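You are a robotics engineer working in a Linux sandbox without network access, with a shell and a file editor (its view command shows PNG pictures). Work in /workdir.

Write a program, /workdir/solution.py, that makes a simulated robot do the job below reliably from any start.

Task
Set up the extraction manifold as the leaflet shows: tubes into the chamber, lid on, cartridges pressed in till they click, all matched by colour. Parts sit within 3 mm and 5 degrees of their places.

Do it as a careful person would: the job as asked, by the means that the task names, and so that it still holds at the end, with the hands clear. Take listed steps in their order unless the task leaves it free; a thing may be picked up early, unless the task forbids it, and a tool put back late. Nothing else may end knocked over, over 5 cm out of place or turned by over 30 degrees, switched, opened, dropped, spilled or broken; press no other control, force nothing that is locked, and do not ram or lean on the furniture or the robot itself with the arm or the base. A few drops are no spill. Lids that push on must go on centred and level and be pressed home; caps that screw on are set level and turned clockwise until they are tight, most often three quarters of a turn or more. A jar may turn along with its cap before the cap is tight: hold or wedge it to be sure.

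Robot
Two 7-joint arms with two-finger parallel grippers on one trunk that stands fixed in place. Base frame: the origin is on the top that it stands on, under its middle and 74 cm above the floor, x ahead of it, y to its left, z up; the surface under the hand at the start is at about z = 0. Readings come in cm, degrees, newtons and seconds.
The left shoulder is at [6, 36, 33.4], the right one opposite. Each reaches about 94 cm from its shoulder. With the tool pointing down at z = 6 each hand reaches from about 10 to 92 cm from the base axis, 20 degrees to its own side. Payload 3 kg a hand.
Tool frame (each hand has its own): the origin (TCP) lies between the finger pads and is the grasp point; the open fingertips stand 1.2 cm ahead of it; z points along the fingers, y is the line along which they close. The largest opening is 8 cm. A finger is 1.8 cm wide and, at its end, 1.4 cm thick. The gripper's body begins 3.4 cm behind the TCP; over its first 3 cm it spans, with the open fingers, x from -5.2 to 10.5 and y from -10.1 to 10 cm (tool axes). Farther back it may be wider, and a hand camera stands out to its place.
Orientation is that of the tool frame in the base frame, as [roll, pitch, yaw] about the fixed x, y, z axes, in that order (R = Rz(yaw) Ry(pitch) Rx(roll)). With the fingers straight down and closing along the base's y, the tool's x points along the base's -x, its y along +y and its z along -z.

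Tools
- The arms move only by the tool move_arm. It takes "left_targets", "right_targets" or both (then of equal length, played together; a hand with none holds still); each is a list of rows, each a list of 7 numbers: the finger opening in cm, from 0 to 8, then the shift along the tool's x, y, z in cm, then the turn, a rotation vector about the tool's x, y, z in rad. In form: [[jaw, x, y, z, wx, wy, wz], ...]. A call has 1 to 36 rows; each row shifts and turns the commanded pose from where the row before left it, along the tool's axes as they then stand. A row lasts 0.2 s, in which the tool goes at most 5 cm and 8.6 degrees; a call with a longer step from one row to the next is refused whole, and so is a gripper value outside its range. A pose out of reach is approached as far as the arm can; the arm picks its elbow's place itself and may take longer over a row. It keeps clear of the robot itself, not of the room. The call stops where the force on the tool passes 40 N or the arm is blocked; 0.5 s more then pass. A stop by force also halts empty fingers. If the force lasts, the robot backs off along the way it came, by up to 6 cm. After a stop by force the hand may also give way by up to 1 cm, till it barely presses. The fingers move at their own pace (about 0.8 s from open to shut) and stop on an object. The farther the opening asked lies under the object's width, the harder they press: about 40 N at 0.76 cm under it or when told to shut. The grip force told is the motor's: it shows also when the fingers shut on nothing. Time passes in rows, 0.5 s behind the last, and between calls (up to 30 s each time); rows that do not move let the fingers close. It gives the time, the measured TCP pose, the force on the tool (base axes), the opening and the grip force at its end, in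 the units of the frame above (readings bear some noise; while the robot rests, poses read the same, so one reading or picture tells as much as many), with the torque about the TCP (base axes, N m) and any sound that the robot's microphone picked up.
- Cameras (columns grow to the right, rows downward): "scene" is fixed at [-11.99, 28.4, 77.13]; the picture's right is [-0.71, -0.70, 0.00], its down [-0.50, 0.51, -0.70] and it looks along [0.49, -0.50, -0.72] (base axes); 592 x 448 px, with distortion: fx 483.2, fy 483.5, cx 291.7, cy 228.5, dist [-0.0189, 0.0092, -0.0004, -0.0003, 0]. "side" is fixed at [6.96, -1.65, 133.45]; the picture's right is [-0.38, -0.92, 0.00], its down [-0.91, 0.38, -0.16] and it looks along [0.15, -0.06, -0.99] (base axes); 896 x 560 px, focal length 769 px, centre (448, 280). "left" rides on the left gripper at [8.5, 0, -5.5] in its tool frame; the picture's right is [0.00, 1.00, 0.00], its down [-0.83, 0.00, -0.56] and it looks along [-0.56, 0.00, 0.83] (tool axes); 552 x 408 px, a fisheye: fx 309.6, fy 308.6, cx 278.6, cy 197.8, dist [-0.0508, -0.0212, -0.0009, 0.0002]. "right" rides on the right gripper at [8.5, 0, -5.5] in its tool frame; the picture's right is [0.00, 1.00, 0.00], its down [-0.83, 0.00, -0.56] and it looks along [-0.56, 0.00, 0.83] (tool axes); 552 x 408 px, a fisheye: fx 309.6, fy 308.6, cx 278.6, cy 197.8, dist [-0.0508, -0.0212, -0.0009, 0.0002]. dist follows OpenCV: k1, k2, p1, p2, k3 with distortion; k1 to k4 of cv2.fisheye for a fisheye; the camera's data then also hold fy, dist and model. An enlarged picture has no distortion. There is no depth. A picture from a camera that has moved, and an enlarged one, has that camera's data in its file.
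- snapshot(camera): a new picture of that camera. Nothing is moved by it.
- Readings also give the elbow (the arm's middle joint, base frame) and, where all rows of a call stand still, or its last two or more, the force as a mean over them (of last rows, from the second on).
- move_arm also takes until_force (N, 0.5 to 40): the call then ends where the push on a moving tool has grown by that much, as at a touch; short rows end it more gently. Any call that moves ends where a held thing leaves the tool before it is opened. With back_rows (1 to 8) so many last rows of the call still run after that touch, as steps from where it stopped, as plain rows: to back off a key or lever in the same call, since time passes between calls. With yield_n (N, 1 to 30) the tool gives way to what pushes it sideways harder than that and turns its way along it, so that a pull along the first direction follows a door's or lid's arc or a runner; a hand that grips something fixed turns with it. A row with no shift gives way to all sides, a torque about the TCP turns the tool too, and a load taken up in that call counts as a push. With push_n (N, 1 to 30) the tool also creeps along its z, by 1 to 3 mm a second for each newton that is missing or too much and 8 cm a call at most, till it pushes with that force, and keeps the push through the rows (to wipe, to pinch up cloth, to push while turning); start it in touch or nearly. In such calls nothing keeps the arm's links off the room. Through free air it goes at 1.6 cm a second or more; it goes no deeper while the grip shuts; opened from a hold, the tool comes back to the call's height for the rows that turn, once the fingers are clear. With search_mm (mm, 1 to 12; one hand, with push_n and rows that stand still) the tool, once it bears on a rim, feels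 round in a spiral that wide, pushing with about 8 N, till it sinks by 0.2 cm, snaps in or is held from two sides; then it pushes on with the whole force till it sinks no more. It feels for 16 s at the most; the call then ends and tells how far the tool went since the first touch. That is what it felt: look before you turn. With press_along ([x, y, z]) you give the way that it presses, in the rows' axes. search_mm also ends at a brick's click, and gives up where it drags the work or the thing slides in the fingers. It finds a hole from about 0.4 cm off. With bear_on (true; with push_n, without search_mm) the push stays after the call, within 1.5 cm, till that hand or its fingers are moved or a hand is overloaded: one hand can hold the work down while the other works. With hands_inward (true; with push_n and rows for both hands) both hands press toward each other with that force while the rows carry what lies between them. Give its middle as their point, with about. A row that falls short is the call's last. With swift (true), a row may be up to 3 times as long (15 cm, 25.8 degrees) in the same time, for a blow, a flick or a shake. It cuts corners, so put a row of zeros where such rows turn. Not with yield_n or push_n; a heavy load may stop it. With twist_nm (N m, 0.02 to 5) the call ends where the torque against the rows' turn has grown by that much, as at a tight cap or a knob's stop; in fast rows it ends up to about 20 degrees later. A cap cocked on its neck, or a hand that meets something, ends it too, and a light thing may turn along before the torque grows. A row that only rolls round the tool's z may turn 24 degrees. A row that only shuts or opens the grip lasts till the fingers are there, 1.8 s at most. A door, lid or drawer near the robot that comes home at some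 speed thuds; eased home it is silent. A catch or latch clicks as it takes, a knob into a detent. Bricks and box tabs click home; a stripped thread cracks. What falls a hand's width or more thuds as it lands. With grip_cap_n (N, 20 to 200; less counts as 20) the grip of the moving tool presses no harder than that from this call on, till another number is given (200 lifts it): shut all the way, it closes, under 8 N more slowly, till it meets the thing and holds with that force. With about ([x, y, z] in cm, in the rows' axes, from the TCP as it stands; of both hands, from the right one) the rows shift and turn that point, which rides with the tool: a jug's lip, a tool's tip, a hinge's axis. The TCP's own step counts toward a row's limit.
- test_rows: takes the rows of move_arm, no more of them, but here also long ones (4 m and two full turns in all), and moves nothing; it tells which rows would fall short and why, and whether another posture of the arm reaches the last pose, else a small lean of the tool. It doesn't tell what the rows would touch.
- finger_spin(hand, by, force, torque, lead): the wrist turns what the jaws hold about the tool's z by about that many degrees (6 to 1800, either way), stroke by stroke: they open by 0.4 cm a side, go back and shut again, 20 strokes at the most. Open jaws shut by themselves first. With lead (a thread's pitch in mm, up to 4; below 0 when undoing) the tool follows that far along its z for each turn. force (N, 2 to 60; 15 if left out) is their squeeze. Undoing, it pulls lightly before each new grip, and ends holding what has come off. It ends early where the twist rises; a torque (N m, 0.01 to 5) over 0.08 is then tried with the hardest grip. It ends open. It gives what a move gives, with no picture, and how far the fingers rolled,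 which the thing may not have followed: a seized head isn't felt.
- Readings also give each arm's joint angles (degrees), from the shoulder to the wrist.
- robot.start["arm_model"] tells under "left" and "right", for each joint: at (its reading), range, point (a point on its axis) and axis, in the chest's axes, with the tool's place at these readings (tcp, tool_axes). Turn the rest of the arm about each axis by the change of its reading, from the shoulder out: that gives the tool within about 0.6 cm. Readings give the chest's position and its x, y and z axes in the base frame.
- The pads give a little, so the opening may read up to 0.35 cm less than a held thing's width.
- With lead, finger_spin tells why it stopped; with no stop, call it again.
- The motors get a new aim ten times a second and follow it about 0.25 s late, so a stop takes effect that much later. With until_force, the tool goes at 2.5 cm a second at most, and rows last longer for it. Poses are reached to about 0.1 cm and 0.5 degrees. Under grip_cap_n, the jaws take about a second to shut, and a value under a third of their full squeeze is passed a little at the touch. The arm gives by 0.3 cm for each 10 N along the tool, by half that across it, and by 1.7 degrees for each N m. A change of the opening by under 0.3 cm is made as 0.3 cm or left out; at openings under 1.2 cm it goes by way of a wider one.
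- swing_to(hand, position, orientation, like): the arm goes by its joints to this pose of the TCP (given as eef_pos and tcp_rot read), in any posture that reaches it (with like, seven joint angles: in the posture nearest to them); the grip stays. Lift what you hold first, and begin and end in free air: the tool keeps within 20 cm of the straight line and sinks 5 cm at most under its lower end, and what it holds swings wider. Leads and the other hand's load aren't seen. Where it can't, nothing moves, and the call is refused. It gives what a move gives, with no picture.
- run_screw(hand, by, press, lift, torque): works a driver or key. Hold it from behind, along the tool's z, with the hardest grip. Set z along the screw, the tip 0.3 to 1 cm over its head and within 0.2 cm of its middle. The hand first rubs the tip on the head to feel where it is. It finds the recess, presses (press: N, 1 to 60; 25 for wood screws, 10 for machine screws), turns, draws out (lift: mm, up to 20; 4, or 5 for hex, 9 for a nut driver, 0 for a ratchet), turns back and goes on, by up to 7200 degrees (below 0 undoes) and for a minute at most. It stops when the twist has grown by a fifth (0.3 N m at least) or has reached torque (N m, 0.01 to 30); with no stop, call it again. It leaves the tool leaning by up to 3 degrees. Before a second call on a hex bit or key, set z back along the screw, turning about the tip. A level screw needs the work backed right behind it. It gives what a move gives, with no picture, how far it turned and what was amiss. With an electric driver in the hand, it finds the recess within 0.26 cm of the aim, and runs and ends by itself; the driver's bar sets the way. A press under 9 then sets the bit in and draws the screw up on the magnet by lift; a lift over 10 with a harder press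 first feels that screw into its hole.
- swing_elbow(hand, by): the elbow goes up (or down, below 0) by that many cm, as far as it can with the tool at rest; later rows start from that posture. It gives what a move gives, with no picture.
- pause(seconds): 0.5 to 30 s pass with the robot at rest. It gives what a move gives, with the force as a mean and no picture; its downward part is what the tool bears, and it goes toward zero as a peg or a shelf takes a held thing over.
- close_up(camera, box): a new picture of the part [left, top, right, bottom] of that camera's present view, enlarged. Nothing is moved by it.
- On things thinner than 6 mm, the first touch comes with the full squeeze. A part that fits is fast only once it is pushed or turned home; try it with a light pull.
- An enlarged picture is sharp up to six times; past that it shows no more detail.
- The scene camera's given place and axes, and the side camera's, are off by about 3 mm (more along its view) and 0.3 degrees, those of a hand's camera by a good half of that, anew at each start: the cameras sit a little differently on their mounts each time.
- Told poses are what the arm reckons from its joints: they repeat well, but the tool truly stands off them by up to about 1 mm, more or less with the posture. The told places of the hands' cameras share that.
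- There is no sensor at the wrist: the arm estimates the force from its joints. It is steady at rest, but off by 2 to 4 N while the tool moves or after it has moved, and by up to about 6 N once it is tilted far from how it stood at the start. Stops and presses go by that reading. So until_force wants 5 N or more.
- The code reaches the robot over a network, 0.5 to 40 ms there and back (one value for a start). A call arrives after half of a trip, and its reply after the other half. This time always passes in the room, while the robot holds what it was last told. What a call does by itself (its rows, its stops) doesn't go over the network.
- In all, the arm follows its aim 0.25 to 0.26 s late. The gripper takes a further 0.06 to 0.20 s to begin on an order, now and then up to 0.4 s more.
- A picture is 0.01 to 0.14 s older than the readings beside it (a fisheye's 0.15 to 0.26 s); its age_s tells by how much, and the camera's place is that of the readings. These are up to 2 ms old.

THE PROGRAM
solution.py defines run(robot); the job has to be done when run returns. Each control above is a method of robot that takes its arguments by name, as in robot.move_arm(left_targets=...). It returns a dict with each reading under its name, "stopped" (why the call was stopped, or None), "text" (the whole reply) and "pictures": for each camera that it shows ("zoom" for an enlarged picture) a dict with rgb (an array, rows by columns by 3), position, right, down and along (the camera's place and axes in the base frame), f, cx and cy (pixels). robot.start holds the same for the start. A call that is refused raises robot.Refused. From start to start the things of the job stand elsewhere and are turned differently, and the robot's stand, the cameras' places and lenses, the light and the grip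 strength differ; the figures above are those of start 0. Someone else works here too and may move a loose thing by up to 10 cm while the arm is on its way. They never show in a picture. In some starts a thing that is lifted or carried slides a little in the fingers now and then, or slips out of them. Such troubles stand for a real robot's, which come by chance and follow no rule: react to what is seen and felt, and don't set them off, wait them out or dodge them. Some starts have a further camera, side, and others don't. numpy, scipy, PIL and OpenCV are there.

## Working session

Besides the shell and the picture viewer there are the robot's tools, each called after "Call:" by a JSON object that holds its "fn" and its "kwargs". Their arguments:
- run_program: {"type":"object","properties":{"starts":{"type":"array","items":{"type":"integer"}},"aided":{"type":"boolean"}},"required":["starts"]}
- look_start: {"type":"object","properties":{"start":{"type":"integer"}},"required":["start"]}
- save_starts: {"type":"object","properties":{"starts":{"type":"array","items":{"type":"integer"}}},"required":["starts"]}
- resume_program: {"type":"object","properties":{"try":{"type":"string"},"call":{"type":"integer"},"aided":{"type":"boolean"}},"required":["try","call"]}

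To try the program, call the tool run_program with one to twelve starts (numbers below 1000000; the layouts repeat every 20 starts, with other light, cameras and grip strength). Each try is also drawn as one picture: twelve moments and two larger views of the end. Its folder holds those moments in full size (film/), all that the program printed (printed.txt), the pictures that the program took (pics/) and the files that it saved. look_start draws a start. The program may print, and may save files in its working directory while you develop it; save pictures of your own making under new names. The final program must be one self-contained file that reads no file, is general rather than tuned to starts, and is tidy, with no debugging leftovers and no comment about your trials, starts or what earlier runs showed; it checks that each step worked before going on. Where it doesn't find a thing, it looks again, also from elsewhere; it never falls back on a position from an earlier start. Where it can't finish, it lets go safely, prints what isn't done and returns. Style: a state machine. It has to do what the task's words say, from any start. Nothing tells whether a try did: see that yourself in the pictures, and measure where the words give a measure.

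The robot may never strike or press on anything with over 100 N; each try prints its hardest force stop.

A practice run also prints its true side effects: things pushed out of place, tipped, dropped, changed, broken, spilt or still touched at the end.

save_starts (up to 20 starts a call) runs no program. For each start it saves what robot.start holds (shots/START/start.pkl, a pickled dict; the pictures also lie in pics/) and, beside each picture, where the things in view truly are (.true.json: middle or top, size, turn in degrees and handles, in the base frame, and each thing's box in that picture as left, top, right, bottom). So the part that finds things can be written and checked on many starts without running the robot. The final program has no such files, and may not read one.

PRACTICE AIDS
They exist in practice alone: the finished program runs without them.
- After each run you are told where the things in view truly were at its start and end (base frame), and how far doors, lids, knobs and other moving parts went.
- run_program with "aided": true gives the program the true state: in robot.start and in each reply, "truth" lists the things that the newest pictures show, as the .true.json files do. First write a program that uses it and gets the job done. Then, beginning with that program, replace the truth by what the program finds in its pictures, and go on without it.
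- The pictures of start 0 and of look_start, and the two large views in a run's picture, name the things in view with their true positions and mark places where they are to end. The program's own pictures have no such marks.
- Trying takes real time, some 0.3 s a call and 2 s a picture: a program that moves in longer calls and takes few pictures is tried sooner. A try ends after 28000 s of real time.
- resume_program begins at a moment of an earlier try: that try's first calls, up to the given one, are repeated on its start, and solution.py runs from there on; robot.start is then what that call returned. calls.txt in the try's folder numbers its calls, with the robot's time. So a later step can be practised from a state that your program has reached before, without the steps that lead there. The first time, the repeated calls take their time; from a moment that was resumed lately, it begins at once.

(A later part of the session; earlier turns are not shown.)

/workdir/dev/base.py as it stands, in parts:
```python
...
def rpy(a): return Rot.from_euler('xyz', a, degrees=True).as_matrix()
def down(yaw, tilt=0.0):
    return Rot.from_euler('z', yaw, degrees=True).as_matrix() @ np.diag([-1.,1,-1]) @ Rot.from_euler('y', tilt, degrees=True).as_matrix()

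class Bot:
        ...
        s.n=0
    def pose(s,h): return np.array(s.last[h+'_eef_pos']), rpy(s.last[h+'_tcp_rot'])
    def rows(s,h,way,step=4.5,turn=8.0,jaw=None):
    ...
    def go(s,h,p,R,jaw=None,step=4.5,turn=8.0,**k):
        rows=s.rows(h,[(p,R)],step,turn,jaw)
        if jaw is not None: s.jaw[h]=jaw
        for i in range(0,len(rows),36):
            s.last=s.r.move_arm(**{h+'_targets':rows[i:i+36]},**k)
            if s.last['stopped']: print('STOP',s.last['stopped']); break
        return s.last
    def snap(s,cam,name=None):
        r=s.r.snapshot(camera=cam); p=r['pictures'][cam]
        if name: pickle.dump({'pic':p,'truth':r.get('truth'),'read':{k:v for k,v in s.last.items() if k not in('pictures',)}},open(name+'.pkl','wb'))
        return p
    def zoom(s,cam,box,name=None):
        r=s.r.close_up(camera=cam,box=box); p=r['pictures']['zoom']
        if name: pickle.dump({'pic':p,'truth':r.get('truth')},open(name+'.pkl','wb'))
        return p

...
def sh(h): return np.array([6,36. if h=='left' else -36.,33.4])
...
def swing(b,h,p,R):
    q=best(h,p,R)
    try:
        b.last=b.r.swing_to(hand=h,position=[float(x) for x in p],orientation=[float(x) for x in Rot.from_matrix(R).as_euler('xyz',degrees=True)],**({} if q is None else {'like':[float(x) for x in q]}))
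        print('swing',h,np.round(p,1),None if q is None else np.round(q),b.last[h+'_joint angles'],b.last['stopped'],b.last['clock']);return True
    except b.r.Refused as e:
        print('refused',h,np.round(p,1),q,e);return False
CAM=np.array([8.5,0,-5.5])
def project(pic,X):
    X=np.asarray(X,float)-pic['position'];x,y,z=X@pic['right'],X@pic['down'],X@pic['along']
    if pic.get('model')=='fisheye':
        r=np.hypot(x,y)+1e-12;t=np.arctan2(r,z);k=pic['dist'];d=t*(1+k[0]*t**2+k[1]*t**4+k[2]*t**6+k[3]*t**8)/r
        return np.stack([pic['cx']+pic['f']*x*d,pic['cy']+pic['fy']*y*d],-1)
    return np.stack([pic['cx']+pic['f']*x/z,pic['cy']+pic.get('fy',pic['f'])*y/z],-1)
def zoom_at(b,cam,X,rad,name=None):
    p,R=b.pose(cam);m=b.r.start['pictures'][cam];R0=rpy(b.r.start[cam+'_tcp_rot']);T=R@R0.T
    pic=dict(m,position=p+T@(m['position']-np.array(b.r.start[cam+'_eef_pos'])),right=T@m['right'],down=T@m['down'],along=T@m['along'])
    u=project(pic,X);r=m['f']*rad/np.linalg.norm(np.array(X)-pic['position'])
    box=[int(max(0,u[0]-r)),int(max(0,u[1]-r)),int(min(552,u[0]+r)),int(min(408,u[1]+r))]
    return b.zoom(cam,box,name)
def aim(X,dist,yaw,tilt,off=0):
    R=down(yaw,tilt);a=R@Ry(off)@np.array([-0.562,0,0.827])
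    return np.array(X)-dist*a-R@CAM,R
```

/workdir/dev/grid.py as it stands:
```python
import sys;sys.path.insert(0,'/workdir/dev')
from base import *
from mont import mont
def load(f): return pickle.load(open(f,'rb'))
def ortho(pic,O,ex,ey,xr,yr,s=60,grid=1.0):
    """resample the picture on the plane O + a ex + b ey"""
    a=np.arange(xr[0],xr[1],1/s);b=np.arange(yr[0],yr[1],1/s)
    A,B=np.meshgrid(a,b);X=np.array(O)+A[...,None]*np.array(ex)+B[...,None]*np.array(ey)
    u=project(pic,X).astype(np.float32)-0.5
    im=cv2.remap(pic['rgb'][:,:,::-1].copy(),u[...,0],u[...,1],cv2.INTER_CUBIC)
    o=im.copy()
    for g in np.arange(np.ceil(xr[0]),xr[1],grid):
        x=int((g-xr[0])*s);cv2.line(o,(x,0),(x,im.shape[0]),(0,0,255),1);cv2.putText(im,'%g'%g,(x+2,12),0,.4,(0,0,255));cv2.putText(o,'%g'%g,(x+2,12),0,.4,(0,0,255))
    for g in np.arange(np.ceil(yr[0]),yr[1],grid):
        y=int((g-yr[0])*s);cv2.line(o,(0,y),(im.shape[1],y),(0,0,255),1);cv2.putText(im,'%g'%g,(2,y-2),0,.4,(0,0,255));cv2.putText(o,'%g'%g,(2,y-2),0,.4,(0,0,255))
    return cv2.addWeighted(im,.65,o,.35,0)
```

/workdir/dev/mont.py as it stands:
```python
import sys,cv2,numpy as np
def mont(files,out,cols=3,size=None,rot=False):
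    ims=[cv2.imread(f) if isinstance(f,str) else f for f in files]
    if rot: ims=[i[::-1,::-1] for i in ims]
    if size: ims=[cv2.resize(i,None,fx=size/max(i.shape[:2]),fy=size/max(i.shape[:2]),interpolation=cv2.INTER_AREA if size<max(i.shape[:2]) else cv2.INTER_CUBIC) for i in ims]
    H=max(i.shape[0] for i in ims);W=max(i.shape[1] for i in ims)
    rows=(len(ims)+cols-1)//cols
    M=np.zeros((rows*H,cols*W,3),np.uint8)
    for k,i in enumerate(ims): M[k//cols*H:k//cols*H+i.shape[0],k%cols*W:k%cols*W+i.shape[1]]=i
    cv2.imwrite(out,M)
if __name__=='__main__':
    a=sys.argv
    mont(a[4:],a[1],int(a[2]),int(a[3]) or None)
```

View /tmp/a.png

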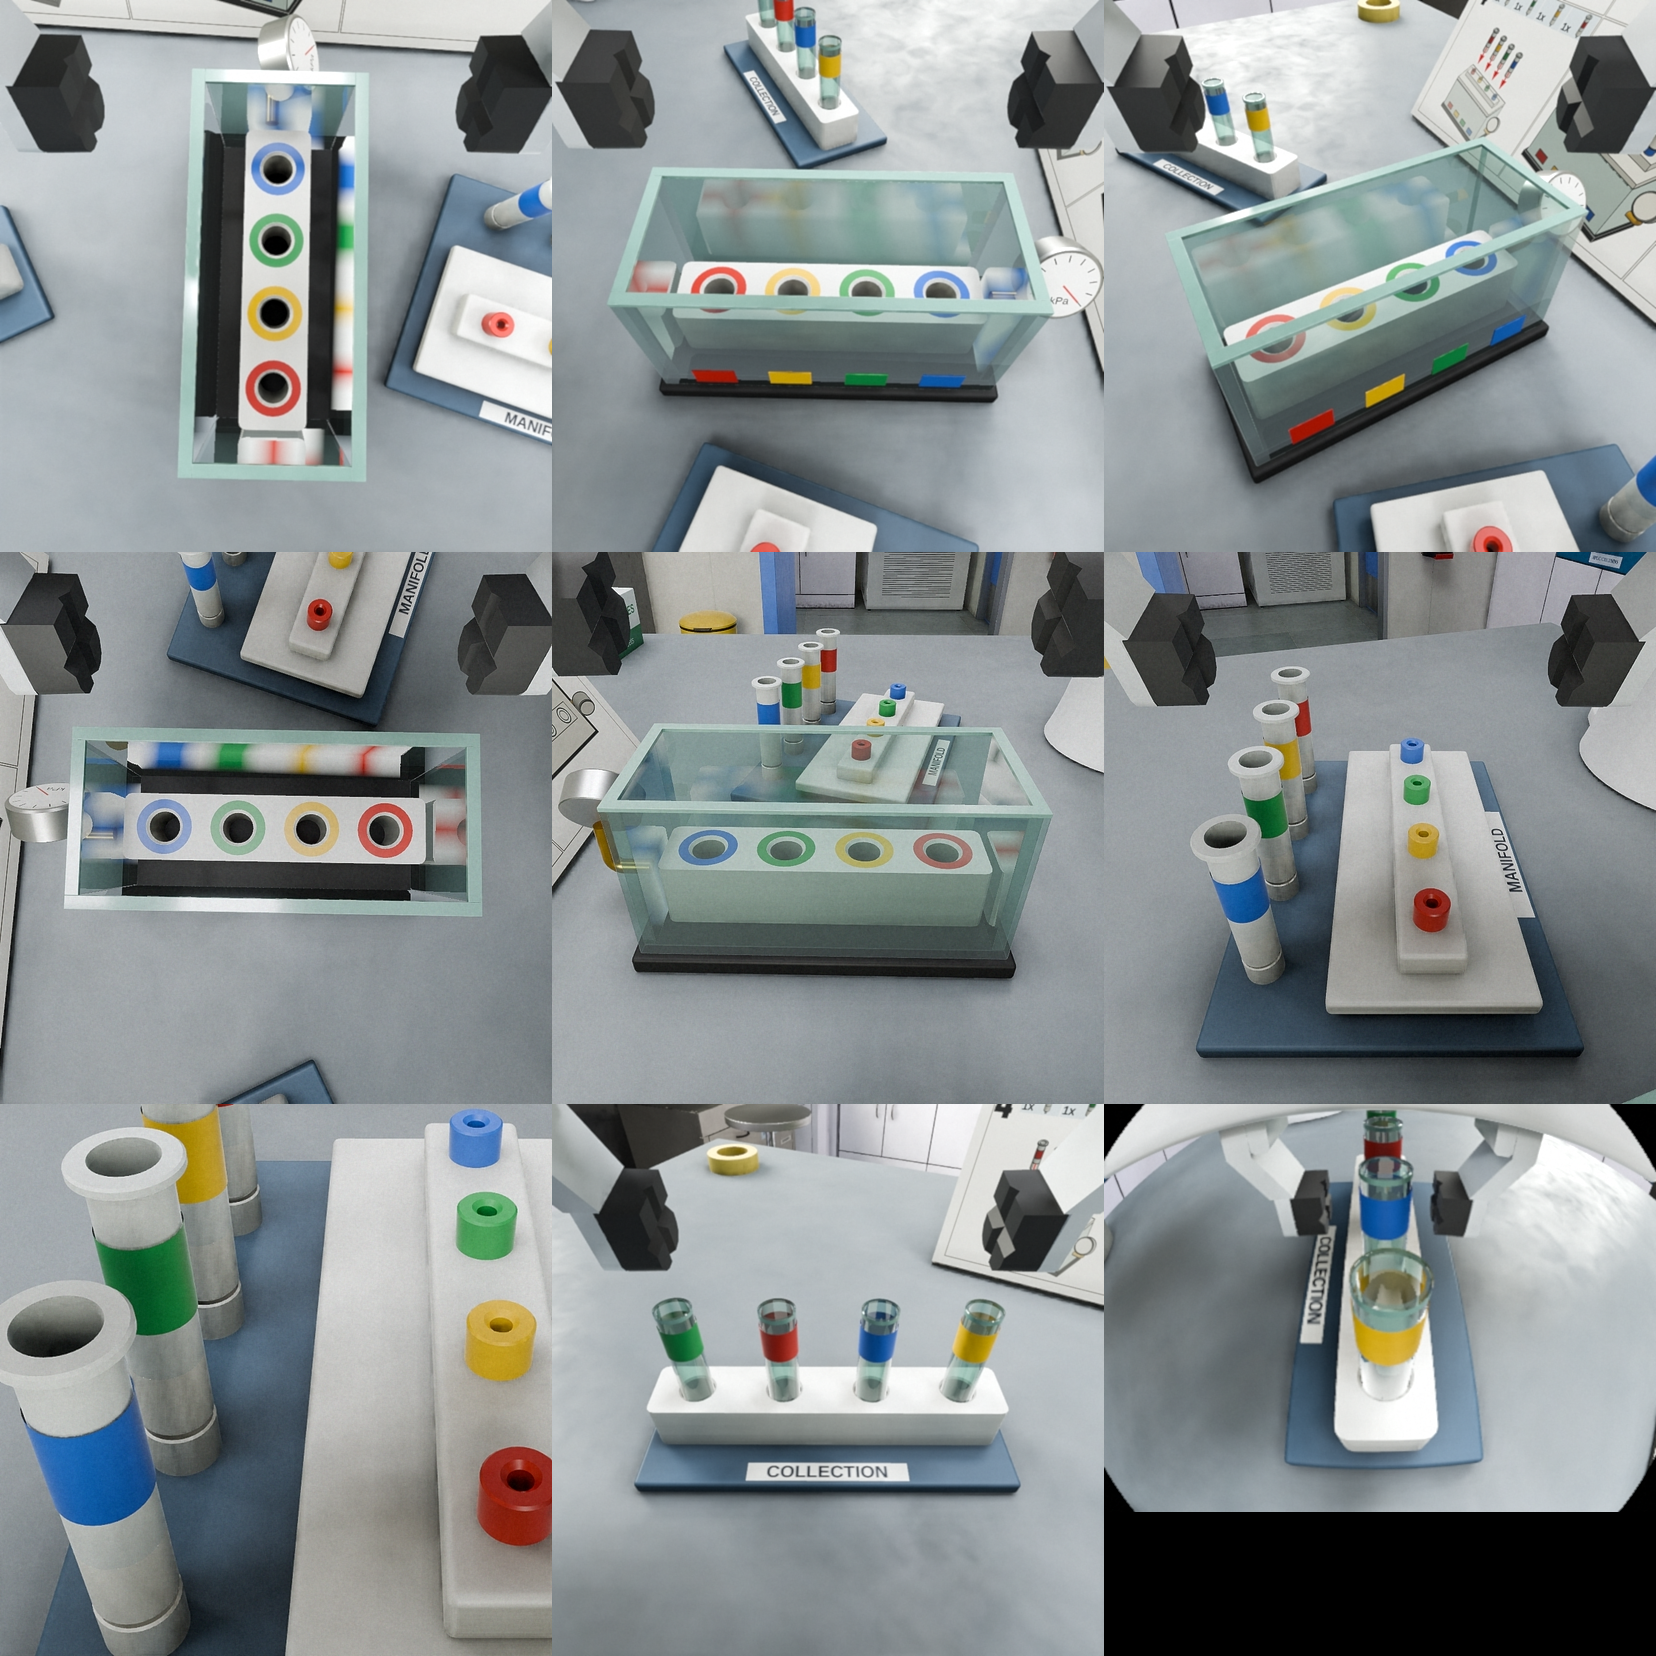

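```bash
cd /workdir; cat > dev/vis.py <<'E'
import sys;sys.path.insert(0,'/workdir/dev')
from grid import *
from scipy.optimize import least_squares
from scipy.ndimage import map_coordinates, gaussian_filter1d
COL=['red','yellow','green','blue']
CW={'red':(1,-.5,-.5),'yellow':(.5,.5,-1),'green':(-.5,1,-.5),'blue':(-.5,-.5,1)}
def edge(img,u,n,rng):
    """position of the steepest fall of img along n"""
    t=np.arange(-rng,rng+.01,.25);P=u[:,None]+t[None,:,None]*n[:,None]
    tan=n[:,::-1]*[1,-1];v=0
    for k in(-1,0,1):
        Q=P+k*tan[:,None];v=v+map_coordinates(img,[Q[...,1]-OFF,Q[...,0]-OFF],order=1,mode='nearest')/3
    g=-gaussian_filter1d(v,4,axis=1,order=1,mode='nearest')*4;i=np.clip(g.argmax(1),1,len(t)-2);r=np.arange(len(u))
    a,b,c=g[r,i-1],g[r,i],g[r,i+1];d=np.clip(.5*(a-c)/np.minimum(a-2*b+c,-1e-9),-1,1)
    return u+(t[i]+.25*d)[:,None]*n,b
OFF=0.5
def corr(pic,c):
    M=np.stack([pic['right'],pic['down'],pic['along']],1);N=M@Rot.from_rotvec(np.radians(c[3:])).as_matrix()
    return dict(pic,position=pic['position']+M@c[:3],right=N[:,0],down=N[:,1],along=N[:,2])
E
cat > /tmp/t.py <<'E'
import sys;sys.path.insert(0,'dev')
from vis import *
np.set_printoptions(precision=3,suppress=True,linewidth=150)
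D='runs/005_start0/'
views=[(n[1],load(D+n+'.pkl')['pic'],n) for n in ['cr0','cr1','cr2','cr3','cr4','cl0','cl1','cl2','cl3','cl4']]
th=np.linspace(0,2*np.pi,48,endpoint=False)
def pts(x,dr=0):
    cx,cy,yaw,z,pitch,ro,ri=x[:7];o=[]
    for k in range(4):
        for r in(ro+dr,ri-dr):
            o.append(np.stack([(k-1.5)*pitch+r*np.cos(th),r*np.sin(th),z+0*th],1)@Rz(yaw).T+[cx,cy,0])
    return np.array(o)
x=np.r_[33,-14.6,-1,5,4,1.45,1.0,np.zeros(12)]
def cam(x,h,p): return corr(p,x[7:13] if h=='r' else x[13:19])
for it,rng in enumerate((16,10,6,4,3,3)):
    obs=[]
    for h,p,n in views:
        c=cam(x,h,p);u=project(c,pts(x));nn=project(c,pts(x,.01))-u;t=np.roll(u,1,1)-np.roll(u,-1,1);t/=np.linalg.norm(t,axis=-1)[...,None]
        N=t[...,::-1]*[1,-1];N*=np.sign((N*nn).sum(-1))[...,None]
        e=[edge(p['rgb']@np.array(CW[COL[k//2]]),u[k],N[k],rng) for k in range(8)]
        w=np.array([(a[1]>4)*(it>1 or k%2==0) for k,a in enumerate(e)])
        obs.append((np.array([a[0] for a in e]),N,w))
    def res(x,split=False):
        o=[(((project(cam(x,h,p),pts(x))-E)*N).sum(-1)*w) for (h,p,n),(E,N,w) in zip(views,obs)]
        if split:return o
        return np.r_[np.ravel(o),x[7:]/.2]
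    x=least_squares(res,x,loss='cauchy',f_scale=rng/4).x
    print(x)
for (h,p,n),r,(E,N,w) in zip(views,res(x,True),obs):
    A=(N*w[...,None]).reshape(-1,2);m=np.abs(r.ravel())<2.5;s=np.linalg.lstsq(A[m],r.ravel()[m],rcond=None)[0]
    print(n,p['f'],np.median(np.abs(r[w>0])),w.mean(),'shift mm',s*240/p['f'])
pickle.dump(x,open('/tmp/cal0.pkl','wb'))
E
python3 /tmp/t.py
```

```text
[ 33.108 -14.595  -1.23    4.562   4.077   1.501 -14.278  -0.021  -0.374  -0.334  -0.887   0.158  -0.039   0.058  -0.527  -0.126  -0.932  -0.053
   0.09 ]
[ 33.109 -14.599  -1.182   4.544   4.09    1.517 -53.731  -0.005  -0.469  -0.404  -1.076   0.125  -0.067   0.046  -0.537  -0.199  -0.947  -0.023
   0.036]
[ 33.11  -14.612  -1.057   4.521   4.098   1.521 -54.439   0.073  -0.606  -0.441  -1.327  -0.032  -0.194   0.025  -0.38   -0.241  -0.602   0.025
  -0.071]
[ 33.11  -14.625  -0.968   4.509   4.085   1.516 -54.545   0.079  -0.673  -0.347  -1.437  -0.03   -0.293   0.003  -0.37   -0.148  -0.587   0.073
  -0.139]
[ 33.116 -14.632  -0.825   4.446   4.273   1.586 -57.063   0.052  -0.617  -1.48   -1.257   0.048  -0.441   0.006  -0.402  -1.268  -0.618   0.067
  -0.276]
[ 33.115 -14.632  -0.89    4.451   4.25    1.578 -56.665   0.048  -0.66   -1.342  -1.351   0.054  -0.374   0.011  -0.393  -1.134  -0.602   0.055
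  -0.217]
cr0 464.1 1.6674793507548957 0.5 shift mm [-0.814  0.784]
cr1 465.3 0.30818351838805264 0.5 shift mm [0.221 0.2  ]
cr2 466.0 0.23466979361990611 0.3828125 shift mm [-0.057 -0.015]
cr3 463.3 0.6998325634311353 0.4088541666666667 shift mm [-0.238 -0.371]
cr4 464.1 0.2595927074751144 0.5 shift mm [ 0.149 -0.091]
cl0 461.2 0.20693241967869697 0.5 shift mm [0.156 0.007]
cl1 462.1 0.18757039698847297 0.5 shift mm [ 0.039 -0.155]
cl2 463.3 0.31002995425195445 0.3854166666666667 shift mm [-0.214  0.044]
cl3 520.0 0.36495684393284306 0.5052083333333334 shift mm [0.164 0.169]
cl4 459.5 0.21616555605750717 0.5 shift mm [-0.157 -0.086]
```

```bash
cd /workdir; sed -i 's/return np.r_\[np.ravel(o),x\[7:\]\/.2\]/return np.r_[np.ravel(o),x[7:]\/.05,(x[6]-1)\/.01]/; s/(16,10,6,4,3,3)/(10,6,4,3,3,3)/' /tmp/t.py; cat >> /tmp/t.py <<'E'
ims=[]
for h,p,n in [views[i] for i in (0,3,5)]:
    im=cv2.resize(p['rgb'][:,:,::-1],None,fx=2,fy=2,interpolation=cv2.INTER_CUBIC)
    for u in project(cam(x,h,p),pts(x)).reshape(-1,2): cv2.circle(im,(int(u[0]*2),int(u[1]*2)),1,(255,0,255),-1)
    c=project(cam(x,h,p),[x[0],x[1],x[3]]).astype(int)*2;ims.append(im[max(0,c[1]-350):c[1]+350,max(0,c[0]-280):c[0]+280])
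mont(ims,'/tmp/a.png',3)
E
python3 /tmp/t.py | tail -12
```

```text
[ 33.109 -14.627  -0.905   4.524   4.062   1.508   1.018   0.065  -0.631  -0.211  -1.343   0.003  -0.352   0.003  -0.509  -0.012  -0.9     0.074
  -0.188]
cr0 464.1 1.7062685209060569 1.0 shift mm [-0.786  0.858]
cr1 465.3 0.35271795259713223 1.0 shift mm [0.208 0.231]
cr2 466.0 0.2582910109097596 0.7083333333333334 shift mm [-0.051 -0.003]
cr3 463.3 0.6782828085439322 0.7890625 shift mm [-0.278 -0.346]
cr4 464.1 0.28111578273345117 1.0 shift mm [ 0.152 -0.123]
cl0 461.2 0.25036110805306483 1.0 shift mm [ 0.178 -0.004]
cl1 462.1 0.16577194720195007 1.0 shift mm [ 0.022 -0.162]
cl2 463.3 0.4080996574091904 0.71875 shift mm [-0.272  0.156]
cl3 520.0 0.26572904429385336 1.0 shift mm [0.135 0.153]
cl4 459.5 0.24059741042952126 1.0 shift mm [-0.149 -0.083]
```

View /tmp/a.png

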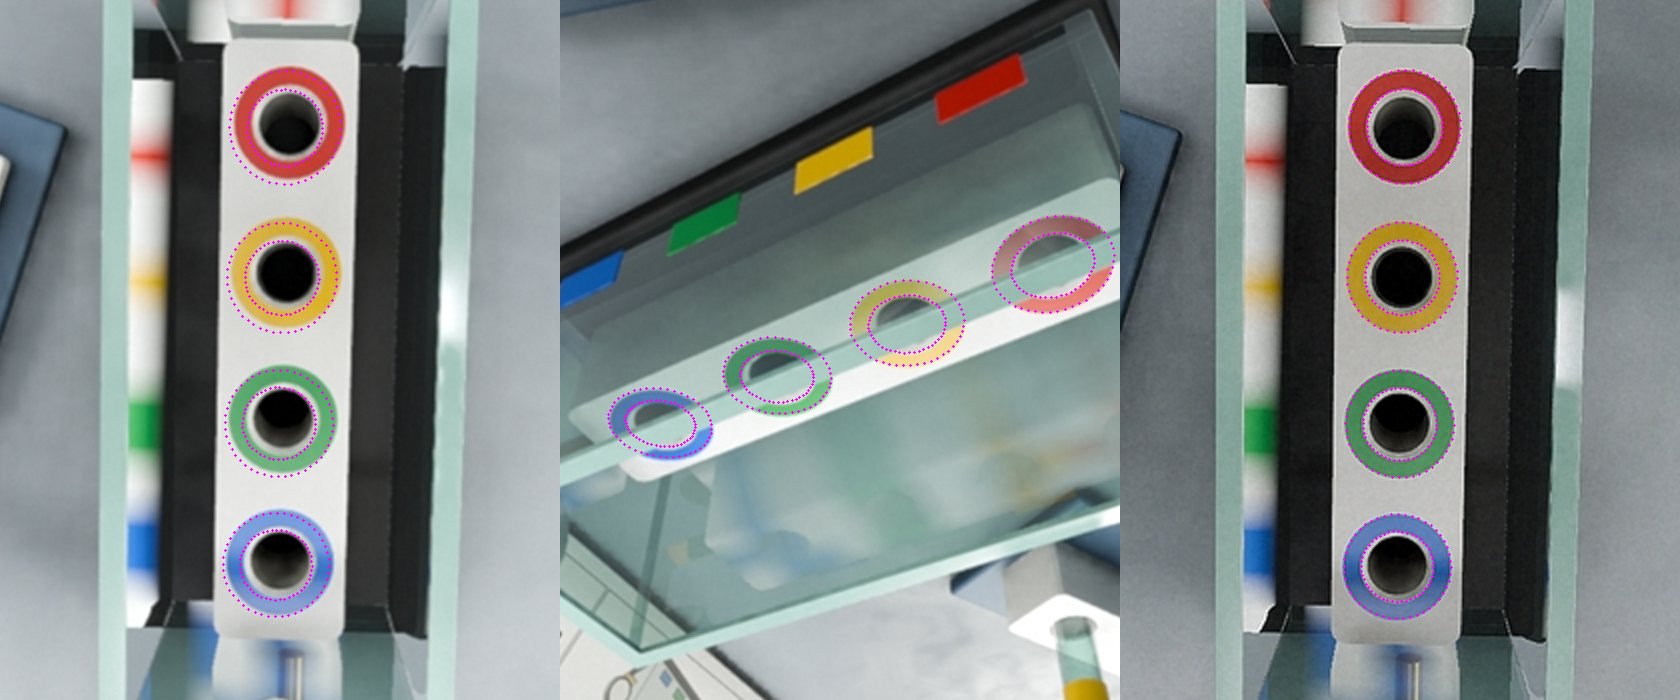

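```bash
cd /workdir; cat > /tmp/t.py <<'E'
import sys;sys.path.insert(0,'dev')
from vis import *
np.set_printoptions(precision=2,suppress=True,linewidth=150)
ims=[]
for s in range(20):
    d=load(f'shots/{s}/start.pkl');o=[]
    for h in('left','right'):
        p=d['pictures'][h];R=np.array(d['arm_model'][h]['tool_axes']).T
        M=R.T@np.stack([p['right'],p['down'],p['along']],1)
        N=np.array([[0,1,0],[-.8272,0,-.562],[-.562,0,.8272]]).T
        o+=[R.T@(p['position']-d[h+'_eef_pos']),np.degrees(Rot.from_matrix(N.T@M).as_rotvec())]
        if s<8:
            im=cv2.resize(np.hstack([p['rgb'][255:350,105:185,::-1],p['rgb'][255:350,370:450,::-1]]),None,fx=2.7,fy=2.7,interpolation=cv2.INTER_CUBIC)
            for g in range(0,450,54): cv2.line(im,(g,0),(g,300),(0,0,255));cv2.line(im,(0,g),(450,g),(0,0,255))
            ims.append(im)
    if s<10:print(s,*o)
mont(ims,'/tmp/a.png',4)
E
python3 /tmp/t.py
```

```text
0 [ 8.51  0.04 -5.43] [ 0.05 -0.05  0.01] [ 8.59  0.08 -5.57] [ 0.04 -0.05  0.03]
1 [ 8.47  0.01 -5.46] [-0.02 -0.    0.05] [ 8.49  0.09 -5.58] [-0.02  0.    0.06]
2 [ 8.49  0.05 -5.48] [-0.05 -0.11 -0.02] [ 8.59  0.05 -5.57] [-0.06 -0.1  -0.04]
3 [ 8.53  0.04 -5.42] [-0.08 -0.06  0.01] [ 8.6  -0.01 -5.56] [-0.05 -0.05 -0.01]
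4 [ 8.51  0.05 -5.46] [ 0.05 -0.08 -0.05] [ 8.56  0.03 -5.55] [ 0.03 -0.07 -0.04]
5 [ 8.47  0.04 -5.49] [ 0.05 -0.02  0.04] [ 8.49  0.03 -5.54] [ 0.06 -0.04  0.02]
6 [ 8.54  0.02 -5.44] [-0.11  0.05  0.05] [ 8.6  -0.04 -5.59] [-0.13  0.07  0.05]
7 [ 8.46  0.01 -5.48] [-0.01  0.05  0.01] [ 8.49  0.09 -5.52] [-0.01  0.05  0.01]
8 [ 8.57 -0.02 -5.43] [0.01 0.05 0.03] [ 8.46 -0.09 -5.55] [0.01 0.07 0.04]
9 [ 8.47 -0.03 -5.42] [-0.09 -0.06  0.  ] [ 8.43  0.02 -5.53] [-0.1  -0.05 -0.01]
```

View /tmp/a.png

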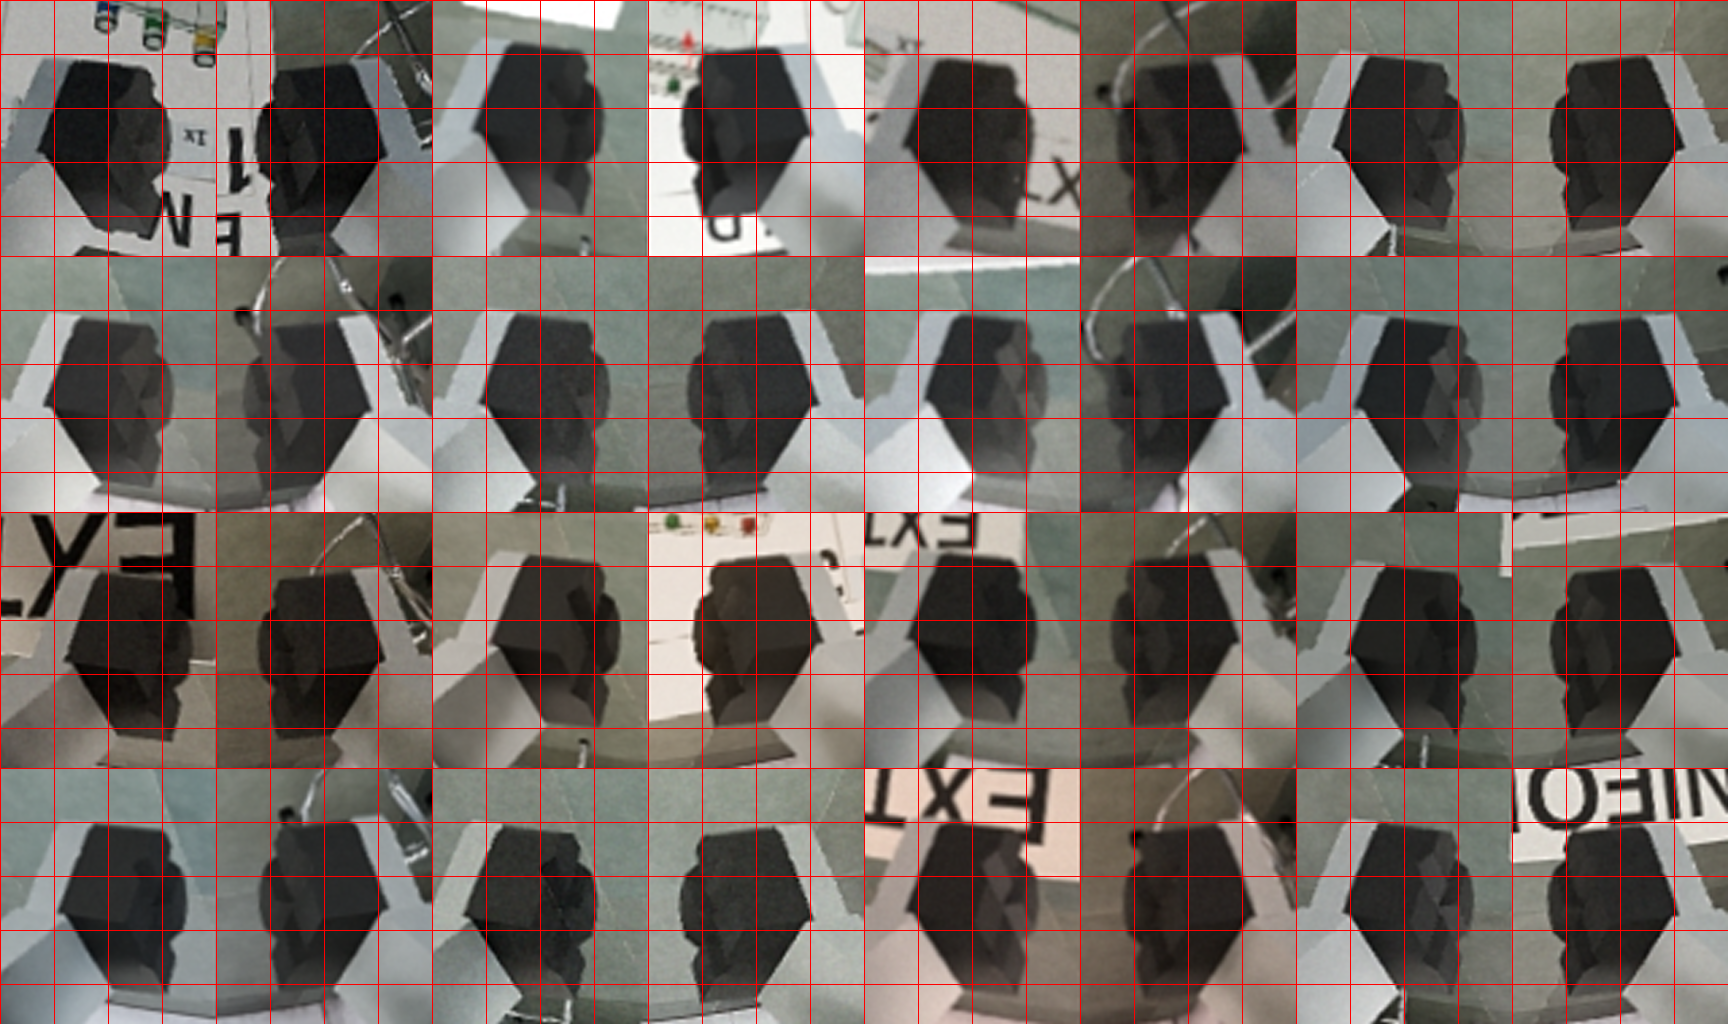

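```bash
cd /workdir; python3 - <<'E'
s=open('dev/base.py').read()
s=s.replace("pickle.dump({'pic':p,'truth':r.get('truth')},open(name+'.pkl','wb'))","pickle.dump({'pic':p,'truth':r.get('truth'),'read':{k:v for k,v in s.last.items() if k not in('pictures',)},'reply':{k:v for k,v in r.items() if k not in('pictures','truth')}},open(name+'.pkl','wb'))")
s=s.replace("print('swing',h,np.round(p,1),None if q is None else np.round(q),b.last[h+'_joint angles'],b.last['stopped'],b.last['clock']);return True","return True")
open('dev/base.py','w').write(s)
E
cat dev/base.py > solution.py; cat >> solution.py <<'E'
def run(robot):
    b=Bot(robot)
    T={t['name']:t for t in robot.start['truth']}
    ch=T['manifold chamber'];C=np.array(ch['centre'])-Rz(ch['yaw'])@[1.8,0,0.3]
    for h in('left','right'):
        p,R=b.pose(h); b.go(h,[p[0],p[1],40],R)
    park={'left':([35,65,40],down(45)),'right':([35,-65,40],down(-45))}
    swing(b,'left',*park['left'])
    for h,s in(('right',1),('left',-1)):
        k=0
        az=np.degrees(np.arctan2(*(C-sh(h))[1::-1]))
        for yaw,tilt,dist,off in ((0,30,24,0),(0,0,20,15),(0,0,32,25),(90,0,22,20),(90,0,34,20),(180,0,22,20),(180,0,34,20),(-70,0,22,20),(-70,0,34,20),(0,-15,30,30),(0,15,40,0)):
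            p,R=aim(C,dist,az+s*yaw,tilt,off)
            if p[2]>14 and swing(b,h,p,R):
                if k in(0,3): zoom_at(b,h,C,10,'early_%s%d'%(h[0],k))
                b.last=robot.pause(seconds=0.8)
                zoom_at(b,h,C,10,'c%s%d'%(h[0],k))
                if k in(0,10): b.zoom(h,[100,230,456,380],'f%s%d'%(h[0],k)); b.zoom(h,[105,255,195,345],'fa%s%d'%(h[0],k)); b.zoom(h,[362,255,452,345],'fb%s%d'%(h[0],k))
                if k==10: b.snap(h,'over'+h[0])
            else: print('skip',h,k)
            k+=1
        L=np.array(T['manifold lid']['centre'])+[2,0,0];k=0
        if h=='left':
            for yaw,tilt,dist in ((-90,20,24),(-90,-5,24),(-30,10,24),(-150,5,24),(-90,-25,30)):
                p,R=aim(L,dist,yaw,tilt)
                if swing(b,h,p,R):
                    b.last=robot.pause(seconds=0.8); zoom_at(b,h,L,12,'lid%d'%k); 
                else: print('skip lid',k)
                k+=1
        swing(b,h,[32,-s*5,35],down(s*45))
        swing(b,h,*park[h])
E
```

```text
(no output)
```

Call:
{"fn": "run_program", "kwargs": {"starts": [1,8,13], "aided": true}}

```text
start 1: the program ran to its end; ended at 116 s after 106 calls; force stops 0; side effects: none; picture: runs/006_start1/film.png
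truly, at the start (base frame, cm): manifold chamber middle [28.7, 9.1, 4.8], turned 60.0 degrees; collection tube middle [35.4, 41.7, 4.6], turned -94.0 degrees; collection tube middle [35.1, 37.3, 4.6], turned -94.0 degrees; collection tube middle [34.8, 32.9, 4.6], turned -94.0 degrees; collection tube middle [34.5, 28.5, 4.6], turned -94.0 degrees; manifold lid middle [27.9, -18.9, 2.6], turned -87.0 degrees; extraction cartridge middle [34.4, -11.9, 4.7], turned -87.0 degrees; extraction cartridge middle [34.6, -16.3, 4.7], turned -87.0 degrees; extraction cartridge middle [34.8, -20.7, 4.7], turned -87.0 degrees; extraction cartridge middle [35.1, -25.1, 4.7], turned -87.0 degrees; manifold leaflet middle [57.8, 12.1, 13.3], turned -101.0 degrees; collection tube holder middle [34.9, 35.1, 1.7], turned -94.0 degrees; lens wipe box middle [64.0, -41.0, 3.5], turned -97.0 degrees; label tape roll middle [64.0, 59.0, 1.0], turned -90.0 degrees; cartridge holder middle [29.5, -18.8, 1.0], turned -87.0 degrees
truly, at the end (base frame, cm): manifold chamber middle [28.7, 9.1, 4.8], turned 60.0 degrees; collection tube middle [35.4, 41.7, 4.6], turned -94.0 degrees; collection tube middle [35.1, 37.3, 4.6], turned -94.0 degrees; collection tube middle [34.8, 32.9, 4.6], turned -94.0 degrees; collection tube middle [34.5, 28.5, 4.6], turned -94.0 degrees; manifold lid middle [27.9, -18.9, 2.6], turned -87.0 degrees; extraction cartridge middle [34.4, -11.9, 4.7], turned -87.0 degrees; extraction cartridge middle [34.6, -16.3, 4.7], turned -87.0 degrees; extraction cartridge middle [34.8, -20.7, 4.7], turned -87.0 degrees; extraction cartridge middle [35.1, -25.1, 4.7], turned -87.0 degrees

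start 8: the program ran to its end; ended at 110 s after 104 calls; force stops 0; side effects: none; picture: runs/006_start8/film.png
truly, at the start (base frame, cm): manifold chamber middle [32.2, 3.8, 4.8], turned 162.0 degrees; collection tube middle [34.4, 29.9, 4.6], turned -116.0 degrees; collection tube middle [32.5, 25.9, 4.6], turned -116.0 degrees; collection tube middle [30.6, 22.0, 4.6], turned -116.0 degrees; collection tube middle [28.7, 18.0, 4.6], turned -116.0 degrees; manifold lid middle [28.1, -20.5, 2.6], turned -86.0 degrees; extraction cartridge middle [34.4, -13.4, 4.7], turned -86.0 degrees; extraction cartridge middle [34.7, -17.8, 4.7], turned -86.0 degrees; extraction cartridge middle [35.0, -22.2, 4.7], turned -86.0 degrees; extraction cartridge middle [35.4, -26.6, 4.7], turned -86.0 degrees; manifold leaflet middle [58.0, -2.3, 13.3], turned -97.0 degrees; cartridge holder middle [29.7, -20.4, 1.0], turned -86.0 degrees; lens wipe box middle [64.0, -46.0, 3.5], turned -97.0 degrees; label tape roll middle [64.0, 54.0, 1.0], turned -90.0 degrees
truly, at the end (base frame, cm): manifold chamber middle [32.2, 3.8, 4.8], turned 162.0 degrees; collection tube middle [34.4, 29.9, 4.6], turned -116.0 degrees; collection tube middle [32.5, 25.9, 4.6], turned -116.0 degrees; collection tube middle [30.6, 22.0, 4.6], turned -116.0 degrees; collection tube middle [28.7, 18.0, 4.6], turned -116.0 degrees; manifold lid middle [28.1, -20.5, 2.6], turned -86.0 degrees; extraction cartridge middle [34.4, -13.4, 4.7], turned -86.0 degrees; extraction cartridge middle [34.7, -17.8, 4.7], turned -86.0 degrees; extraction cartridge middle [35.0, -22.2, 4.7], turned -86.0 degrees; extraction cartridge middle [35.4, -26.6, 4.7], turned -86.0 degrees
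refused left [ 30.1 -20.7  17.8] [ 69.82205392  32.2641549   -0.94269811  93.29122065  -6.84549678
  73.31236945 -18.        ] it found no way there; nothing moved
skip lid 0

start 13: the program ran to its end; ended at 111 s after 104 calls; force stops 0; side effects: none; picture: runs/006_start13/film.png
truly, at the start (base frame, cm): manifold chamber middle [30.9, 5.1, 4.8], turned -138.0 degrees; collection tube middle [24.4, 37.1, 4.6], turned -68.0 degrees; collection tube middle [26.0, 33.0, 4.6], turned -68.0 degrees; collection tube middle [27.6, 28.9, 4.6], turned -68.0 degrees; collection tube middle [29.2, 24.9, 4.6], turned -68.0 degrees; manifold lid middle [22.7, -19.7, 2.6], turned -101.0 degrees; extraction cartridge middle [30.6, -14.5, 4.7], turned -101.0 degrees; extraction cartridge middle [29.8, -18.8, 4.7], turned -101.0 degrees; extraction cartridge middle [28.9, -23.1, 4.7], turned -101.0 degrees; extraction cartridge middle [28.1, -27.5, 4.7], turned -101.0 degrees; manifold leaflet middle [55.5, 10.3, 13.3], turned -93.0 degrees; label tape roll middle [59.0, 54.0, 1.0], turned -90.0 degrees; lens wipe box middle [59.0, -46.0, 3.5], turned -97.0 degrees; cartridge holder middle [24.2, -20.0, 1.0], turned -101.0 degrees
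truly, at the end (base frame, cm): manifold chamber middle [30.9, 5.1, 4.8], turned -138.0 degrees; collection tube middle [24.4, 37.1, 4.6], turned -68.0 degrees; collection tube middle [26.0, 33.0, 4.6], turned -68.0 degrees; collection tube middle [27.6, 28.9, 4.6], turned -68.0 degrees; collection tube middle [29.2, 24.9, 4.6], turned -68.0 degrees; manifold lid middle [22.7, -19.7, 2.6], turned -101.0 degrees; extraction cartridge middle [30.6, -14.5, 4.7], turned -101.0 degrees; extraction cartridge middle [29.8, -18.8, 4.7], turned -101.0 degrees; extraction cartridge middle [28.9, -23.1, 4.7], turned -101.0 degrees; extraction cartridge middle [28.1, -27.5, 4.7], turned -101.0 degrees
refused left [ 24.7 -19.9  17.8] [ 73.52933932  28.03805171  -0.36665303 100.14487181  -5.82308527
  71.11368349 -14.        ] it found no way there; nothing moved
skip lid 0
```

```bash
cd /workdir; cat > dev/ba.py <<'E'
import sys;sys.path.insert(0,'dev')
from vis import *
import glob,os
np.set_printoptions(precision=3,suppress=True,linewidth=170)
NOM=np.array([[0,1,0],[-.8272,0,-.562],[-.562,0,.8272]]).T
def told(d,h):
    p=np.array(d['read'][h+'_eef_pos']);R=rpy(d['read'][h+'_tcp_rot']);M=R@NOM
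    return dict(d['pic'],position=p+R@CAM,right=M[:,0],down=M[:,1],along=M[:,2])
th=np.linspace(0,2*np.pi,48,endpoint=False)
def pts(x,dr=0):
    cx,cy,yaw,z,pitch,ro,ri=x[:7];o=[]
    for k in range(4):
        for r in(ro+dr,ri-dr):
            o.append(np.stack([(k-1.5)*pitch+r*np.cos(th),r*np.sin(th),z+0*th],1)@Rz(yaw).T+[cx,cy,0])
    return np.array(o)
def cam(x,h,p): return corr(p,x[7:13] if h=='r' else x[13:19])
def solve(D,mode,verbose=False):
    fs=sorted(glob.glob(D+'c[lr]*.pkl'));views=[]
    for f in fs:
        d=load(f);n=os.path.basename(f)[:-4];h={'l':'left','r':'right'}[n[1]]
        views.append((n[1],d['pic'] if mode=='A' else told(d,h),n))
        for t in d['truth']:
            if t['name']=='manifold chamber':ch=t
    C=np.array(ch['centre'])-Rz(ch['yaw'])@[1.8,0,0]
    x=np.r_[C[:2],ch['yaw'],4.5,4,1.5,1.0,np.zeros(12)]
    def meas(p,c,rng,it):
        u=project(c,pts(x));nn=project(c,pts(x,.01))-u;t=np.roll(u,1,1)-np.roll(u,-1,1);t/=np.linalg.norm(t,axis=-1)[...,None]
        N=t[...,::-1]*[1,-1];N*=np.sign((N*nn).sum(-1))[...,None]
        e=[edge(p['rgb']@np.array(CW[COL[k//2]]),u[k],N[k],rng) for k in range(8)]
        return np.array([a[0] for a in e]),N,np.array([(a[1]>4)*(it>0 or k%2==0) for k,a in enumerate(e)])
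    for it,rng in enumerate((12,6,4,3,3)):
        obs=[meas(p,cam(x,h,p),rng,it) for h,p,n in views]
        def res(x,split=False):
            o=[(((project(cam(x,h,p),pts(x))-E)*N).sum(-1)*w) for (h,p,n),(E,N,w) in zip(views,obs)]
            if split:return o
            o=np.ravel(o);s=rng/4;o=np.sign(o)*s*np.sqrt(np.log1p((o/s)**2))
            return np.r_[o/4,x[7:]/.17]
        x=least_squares(res,x).x
    print(D,mode,x[:7],'\n   ',x[7:13],x[13:]);sh_=[]
    for f in sorted(glob.glob(D+'early*.pkl')) if verbose else []:
        d=load(f);n=os.path.basename(f)[:-4];views.append((n[6],d['pic'],n));obs.append(meas(d['pic'],cam(x,n[6],d['pic']),6,3))
    for (h,p,n),r,(E,N,w) in zip(views,res(x,True),obs):
        A=(N*w[...,None]).reshape(-1,2);m=np.abs(r.ravel())<4;s=np.linalg.lstsq(A[m],r.ravel()[m],rcond=None)[0]
        s=s*10*np.linalg.norm(p['position']-[x[0],x[1],4.5])/p['f'];sh_.append(s)
        if verbose:print(n,np.round(s,2),end='; ')
    print('rms mm',np.sqrt(np.mean(np.square(sh_))))
    return x
if __name__=='__main__':
    for s in(1,8,13):
        x=solve(f'runs/006_start{s}/','A',s==1);pickle.dump(x,open(f'dev/cal{s}.pkl','wb'));solve(f'runs/006_start{s}/','B')
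E
python3 dev/ba.py
```

```text
runs/006_start1/ A [2.785e+01 7.674e+00 5.945e+01 4.628e+00 3.998e+00 1.485e+00 6.007e+12] 
    [ 0.115 -0.047  0.322 -0.129  0.036  0.148] [ 0.112 -0.043  0.225  0.096 -0.195  0.096]
cl0 [-0.06 -0.42]; cl1 [ 0.1  -0.28]; cl10 [-0.07 -0.08]; cl2 [-0.24 -0.46]; cl3 [-0.29  0.2 ]; cl4 [-0.66  0.04]; cl5 [0.03 0.64]; cl6 [0.06 0.56]; cl7 [0.63 0.05]; cl8 [ 0.42 -0.17]; cl9 [0.14 0.16]; cr0 [-0.31  0.21]; cr1 [-0.04 -0.23]; cr10 [-0.   -0.04]; cr2 [-0.29  0.01]; cr3 [ 0.2  -0.33]; cr4 [ 0.33 -0.22]; cr5 [0.46 0.07]; cr6 [0.52 0.45]; cr7 [-0.01  0.26]; cr8 [-0.18  0.43]; cr9 [-0.3  -0.49]; early_l0 [0.31 0.03]; early_l3 [-0.23  0.31]; early_r0 [-0.97 -0.21]; early_r3 [ 0.17 -0.3 ]; rms mm 0.3322554891821994
runs/006_start1/ B [ 2.782e+01  7.597e+00  5.955e+01  4.590e+00  4.014e+00  1.490e+00 -1.027e+08] 
    [ 0.112 -0.065  0.227 -0.27   0.044  0.099] [ 0.094 -0.059  0.176  0.037 -0.17   0.059]
rms mm 0.19043816446858483
runs/006_start8/ A [       33.825         3.228       162.188         4.629         4.003         1.485 -72234796.497] 
    [-0.003  0.087  0.111  0.101 -0.109  0.141] [ 0.038  0.017 -0.022 -0.166 -0.019  0.082]
rms mm 0.2105566012557691
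runs/006_start8/ B [ 3.385e+01  3.259e+00  1.622e+02  4.659e+00  3.998e+00  1.483e+00 -1.640e+08] 
    [-0.005  0.087  0.107  0.041 -0.148  0.171] [ 0.05  -0.025 -0.007 -0.197 -0.026  0.029]
rms mm 0.19192354347298368
runs/006_start13/ A [ 3.217e+01  6.227e+00 -1.376e+02  4.636e+00  4.004e+00  1.482e+00 -1.075e+09] 
    [-0.035 -0.285 -0.179 -0.194 -0.067  0.084] [ 0.067  0.107 -0.051  0.006 -0.212  0.041]
rms mm 0.2213278197282062
runs/006_start13/ B [ 3.217e+01  6.265e+00 -1.376e+02  4.611e+00  4.001e+00  1.481e+00  5.091e+08] 
    [-0.024 -0.252 -0.178 -0.134 -0.102  0.002] [ 0.046  0.055  0.024 -0.01  -0.153 -0.004]
rms mm 0.17997769278567058
```

```bash
cd /workdir; sed -i "s/x=solve(f'runs\/006_start{s}\/','A',s==1);pickle.dump(x,open(f'dev\/cal{s}.pkl','wb'));solve(f'runs\/006_start{s}\/','B')/x=solve(f'runs\/006_start{s}\/','B');pickle.dump(x,open(f'dev\/cal{s}.pkl','wb'))/; s/return np.r_\[o\/4,x\[7:\]\/.17\]/return np.r_[o\/4,x[7:]\/.17,(x[6]-1.02)\/.05]/" dev/ba.py; python3 dev/ba.py | grep -v '^   '; cat >> dev/ba.py <<'E'
def calpic(s,n,h):
    d=load(f'runs/006_start{s}/{n}.pkl');x=load(f'dev/cal{s}.pkl')
    return cam(x,h[0],told(d,h)),d
E
cat > /tmp/t.py <<'E'
import sys;sys.path.insert(0,'dev')
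from ba import *
ims=[]
for s,h in((1,'left'),(8,'right'),(13,'left')):
    p,d=calpic(s,'fb%s10'%h[0],h);P=np.array(d['read'][h+'_eef_pos']);R=rpy(d['read'][h+'_tcp_rot'])
    ims.append(ortho(p,P+R[:,0]*.88,R[:,1],R[:,2],(3,6),(-2,1.6),160,.5))
p,d=calpic(1,'fbl10','left');ims.append(p['rgb'][:,:,::-1]);p,d=calpic(8,'fbr10','right');ims.append(p['rgb'][:,:,::-1]);p,d=calpic(8,'fr10','right');ims.append(p['rgb'][:,:,::-1])
mont(ims,'/tmp/a.png',3)
E
python3 /tmp/t.py
```

```text
runs/006_start1/ B [27.821  7.597 59.54   4.603  4.012  1.489  1.004] 
rms mm 0.18632401347947128
runs/006_start8/ B [ 33.846   3.259 162.179   4.668   3.996   1.482   1.002] 
rms mm 0.19118616669238273
runs/006_start13/ B [  32.165    6.264 -137.561    4.613    4.001    1.481    1.005] 
rms mm 0.17871042335562257
```

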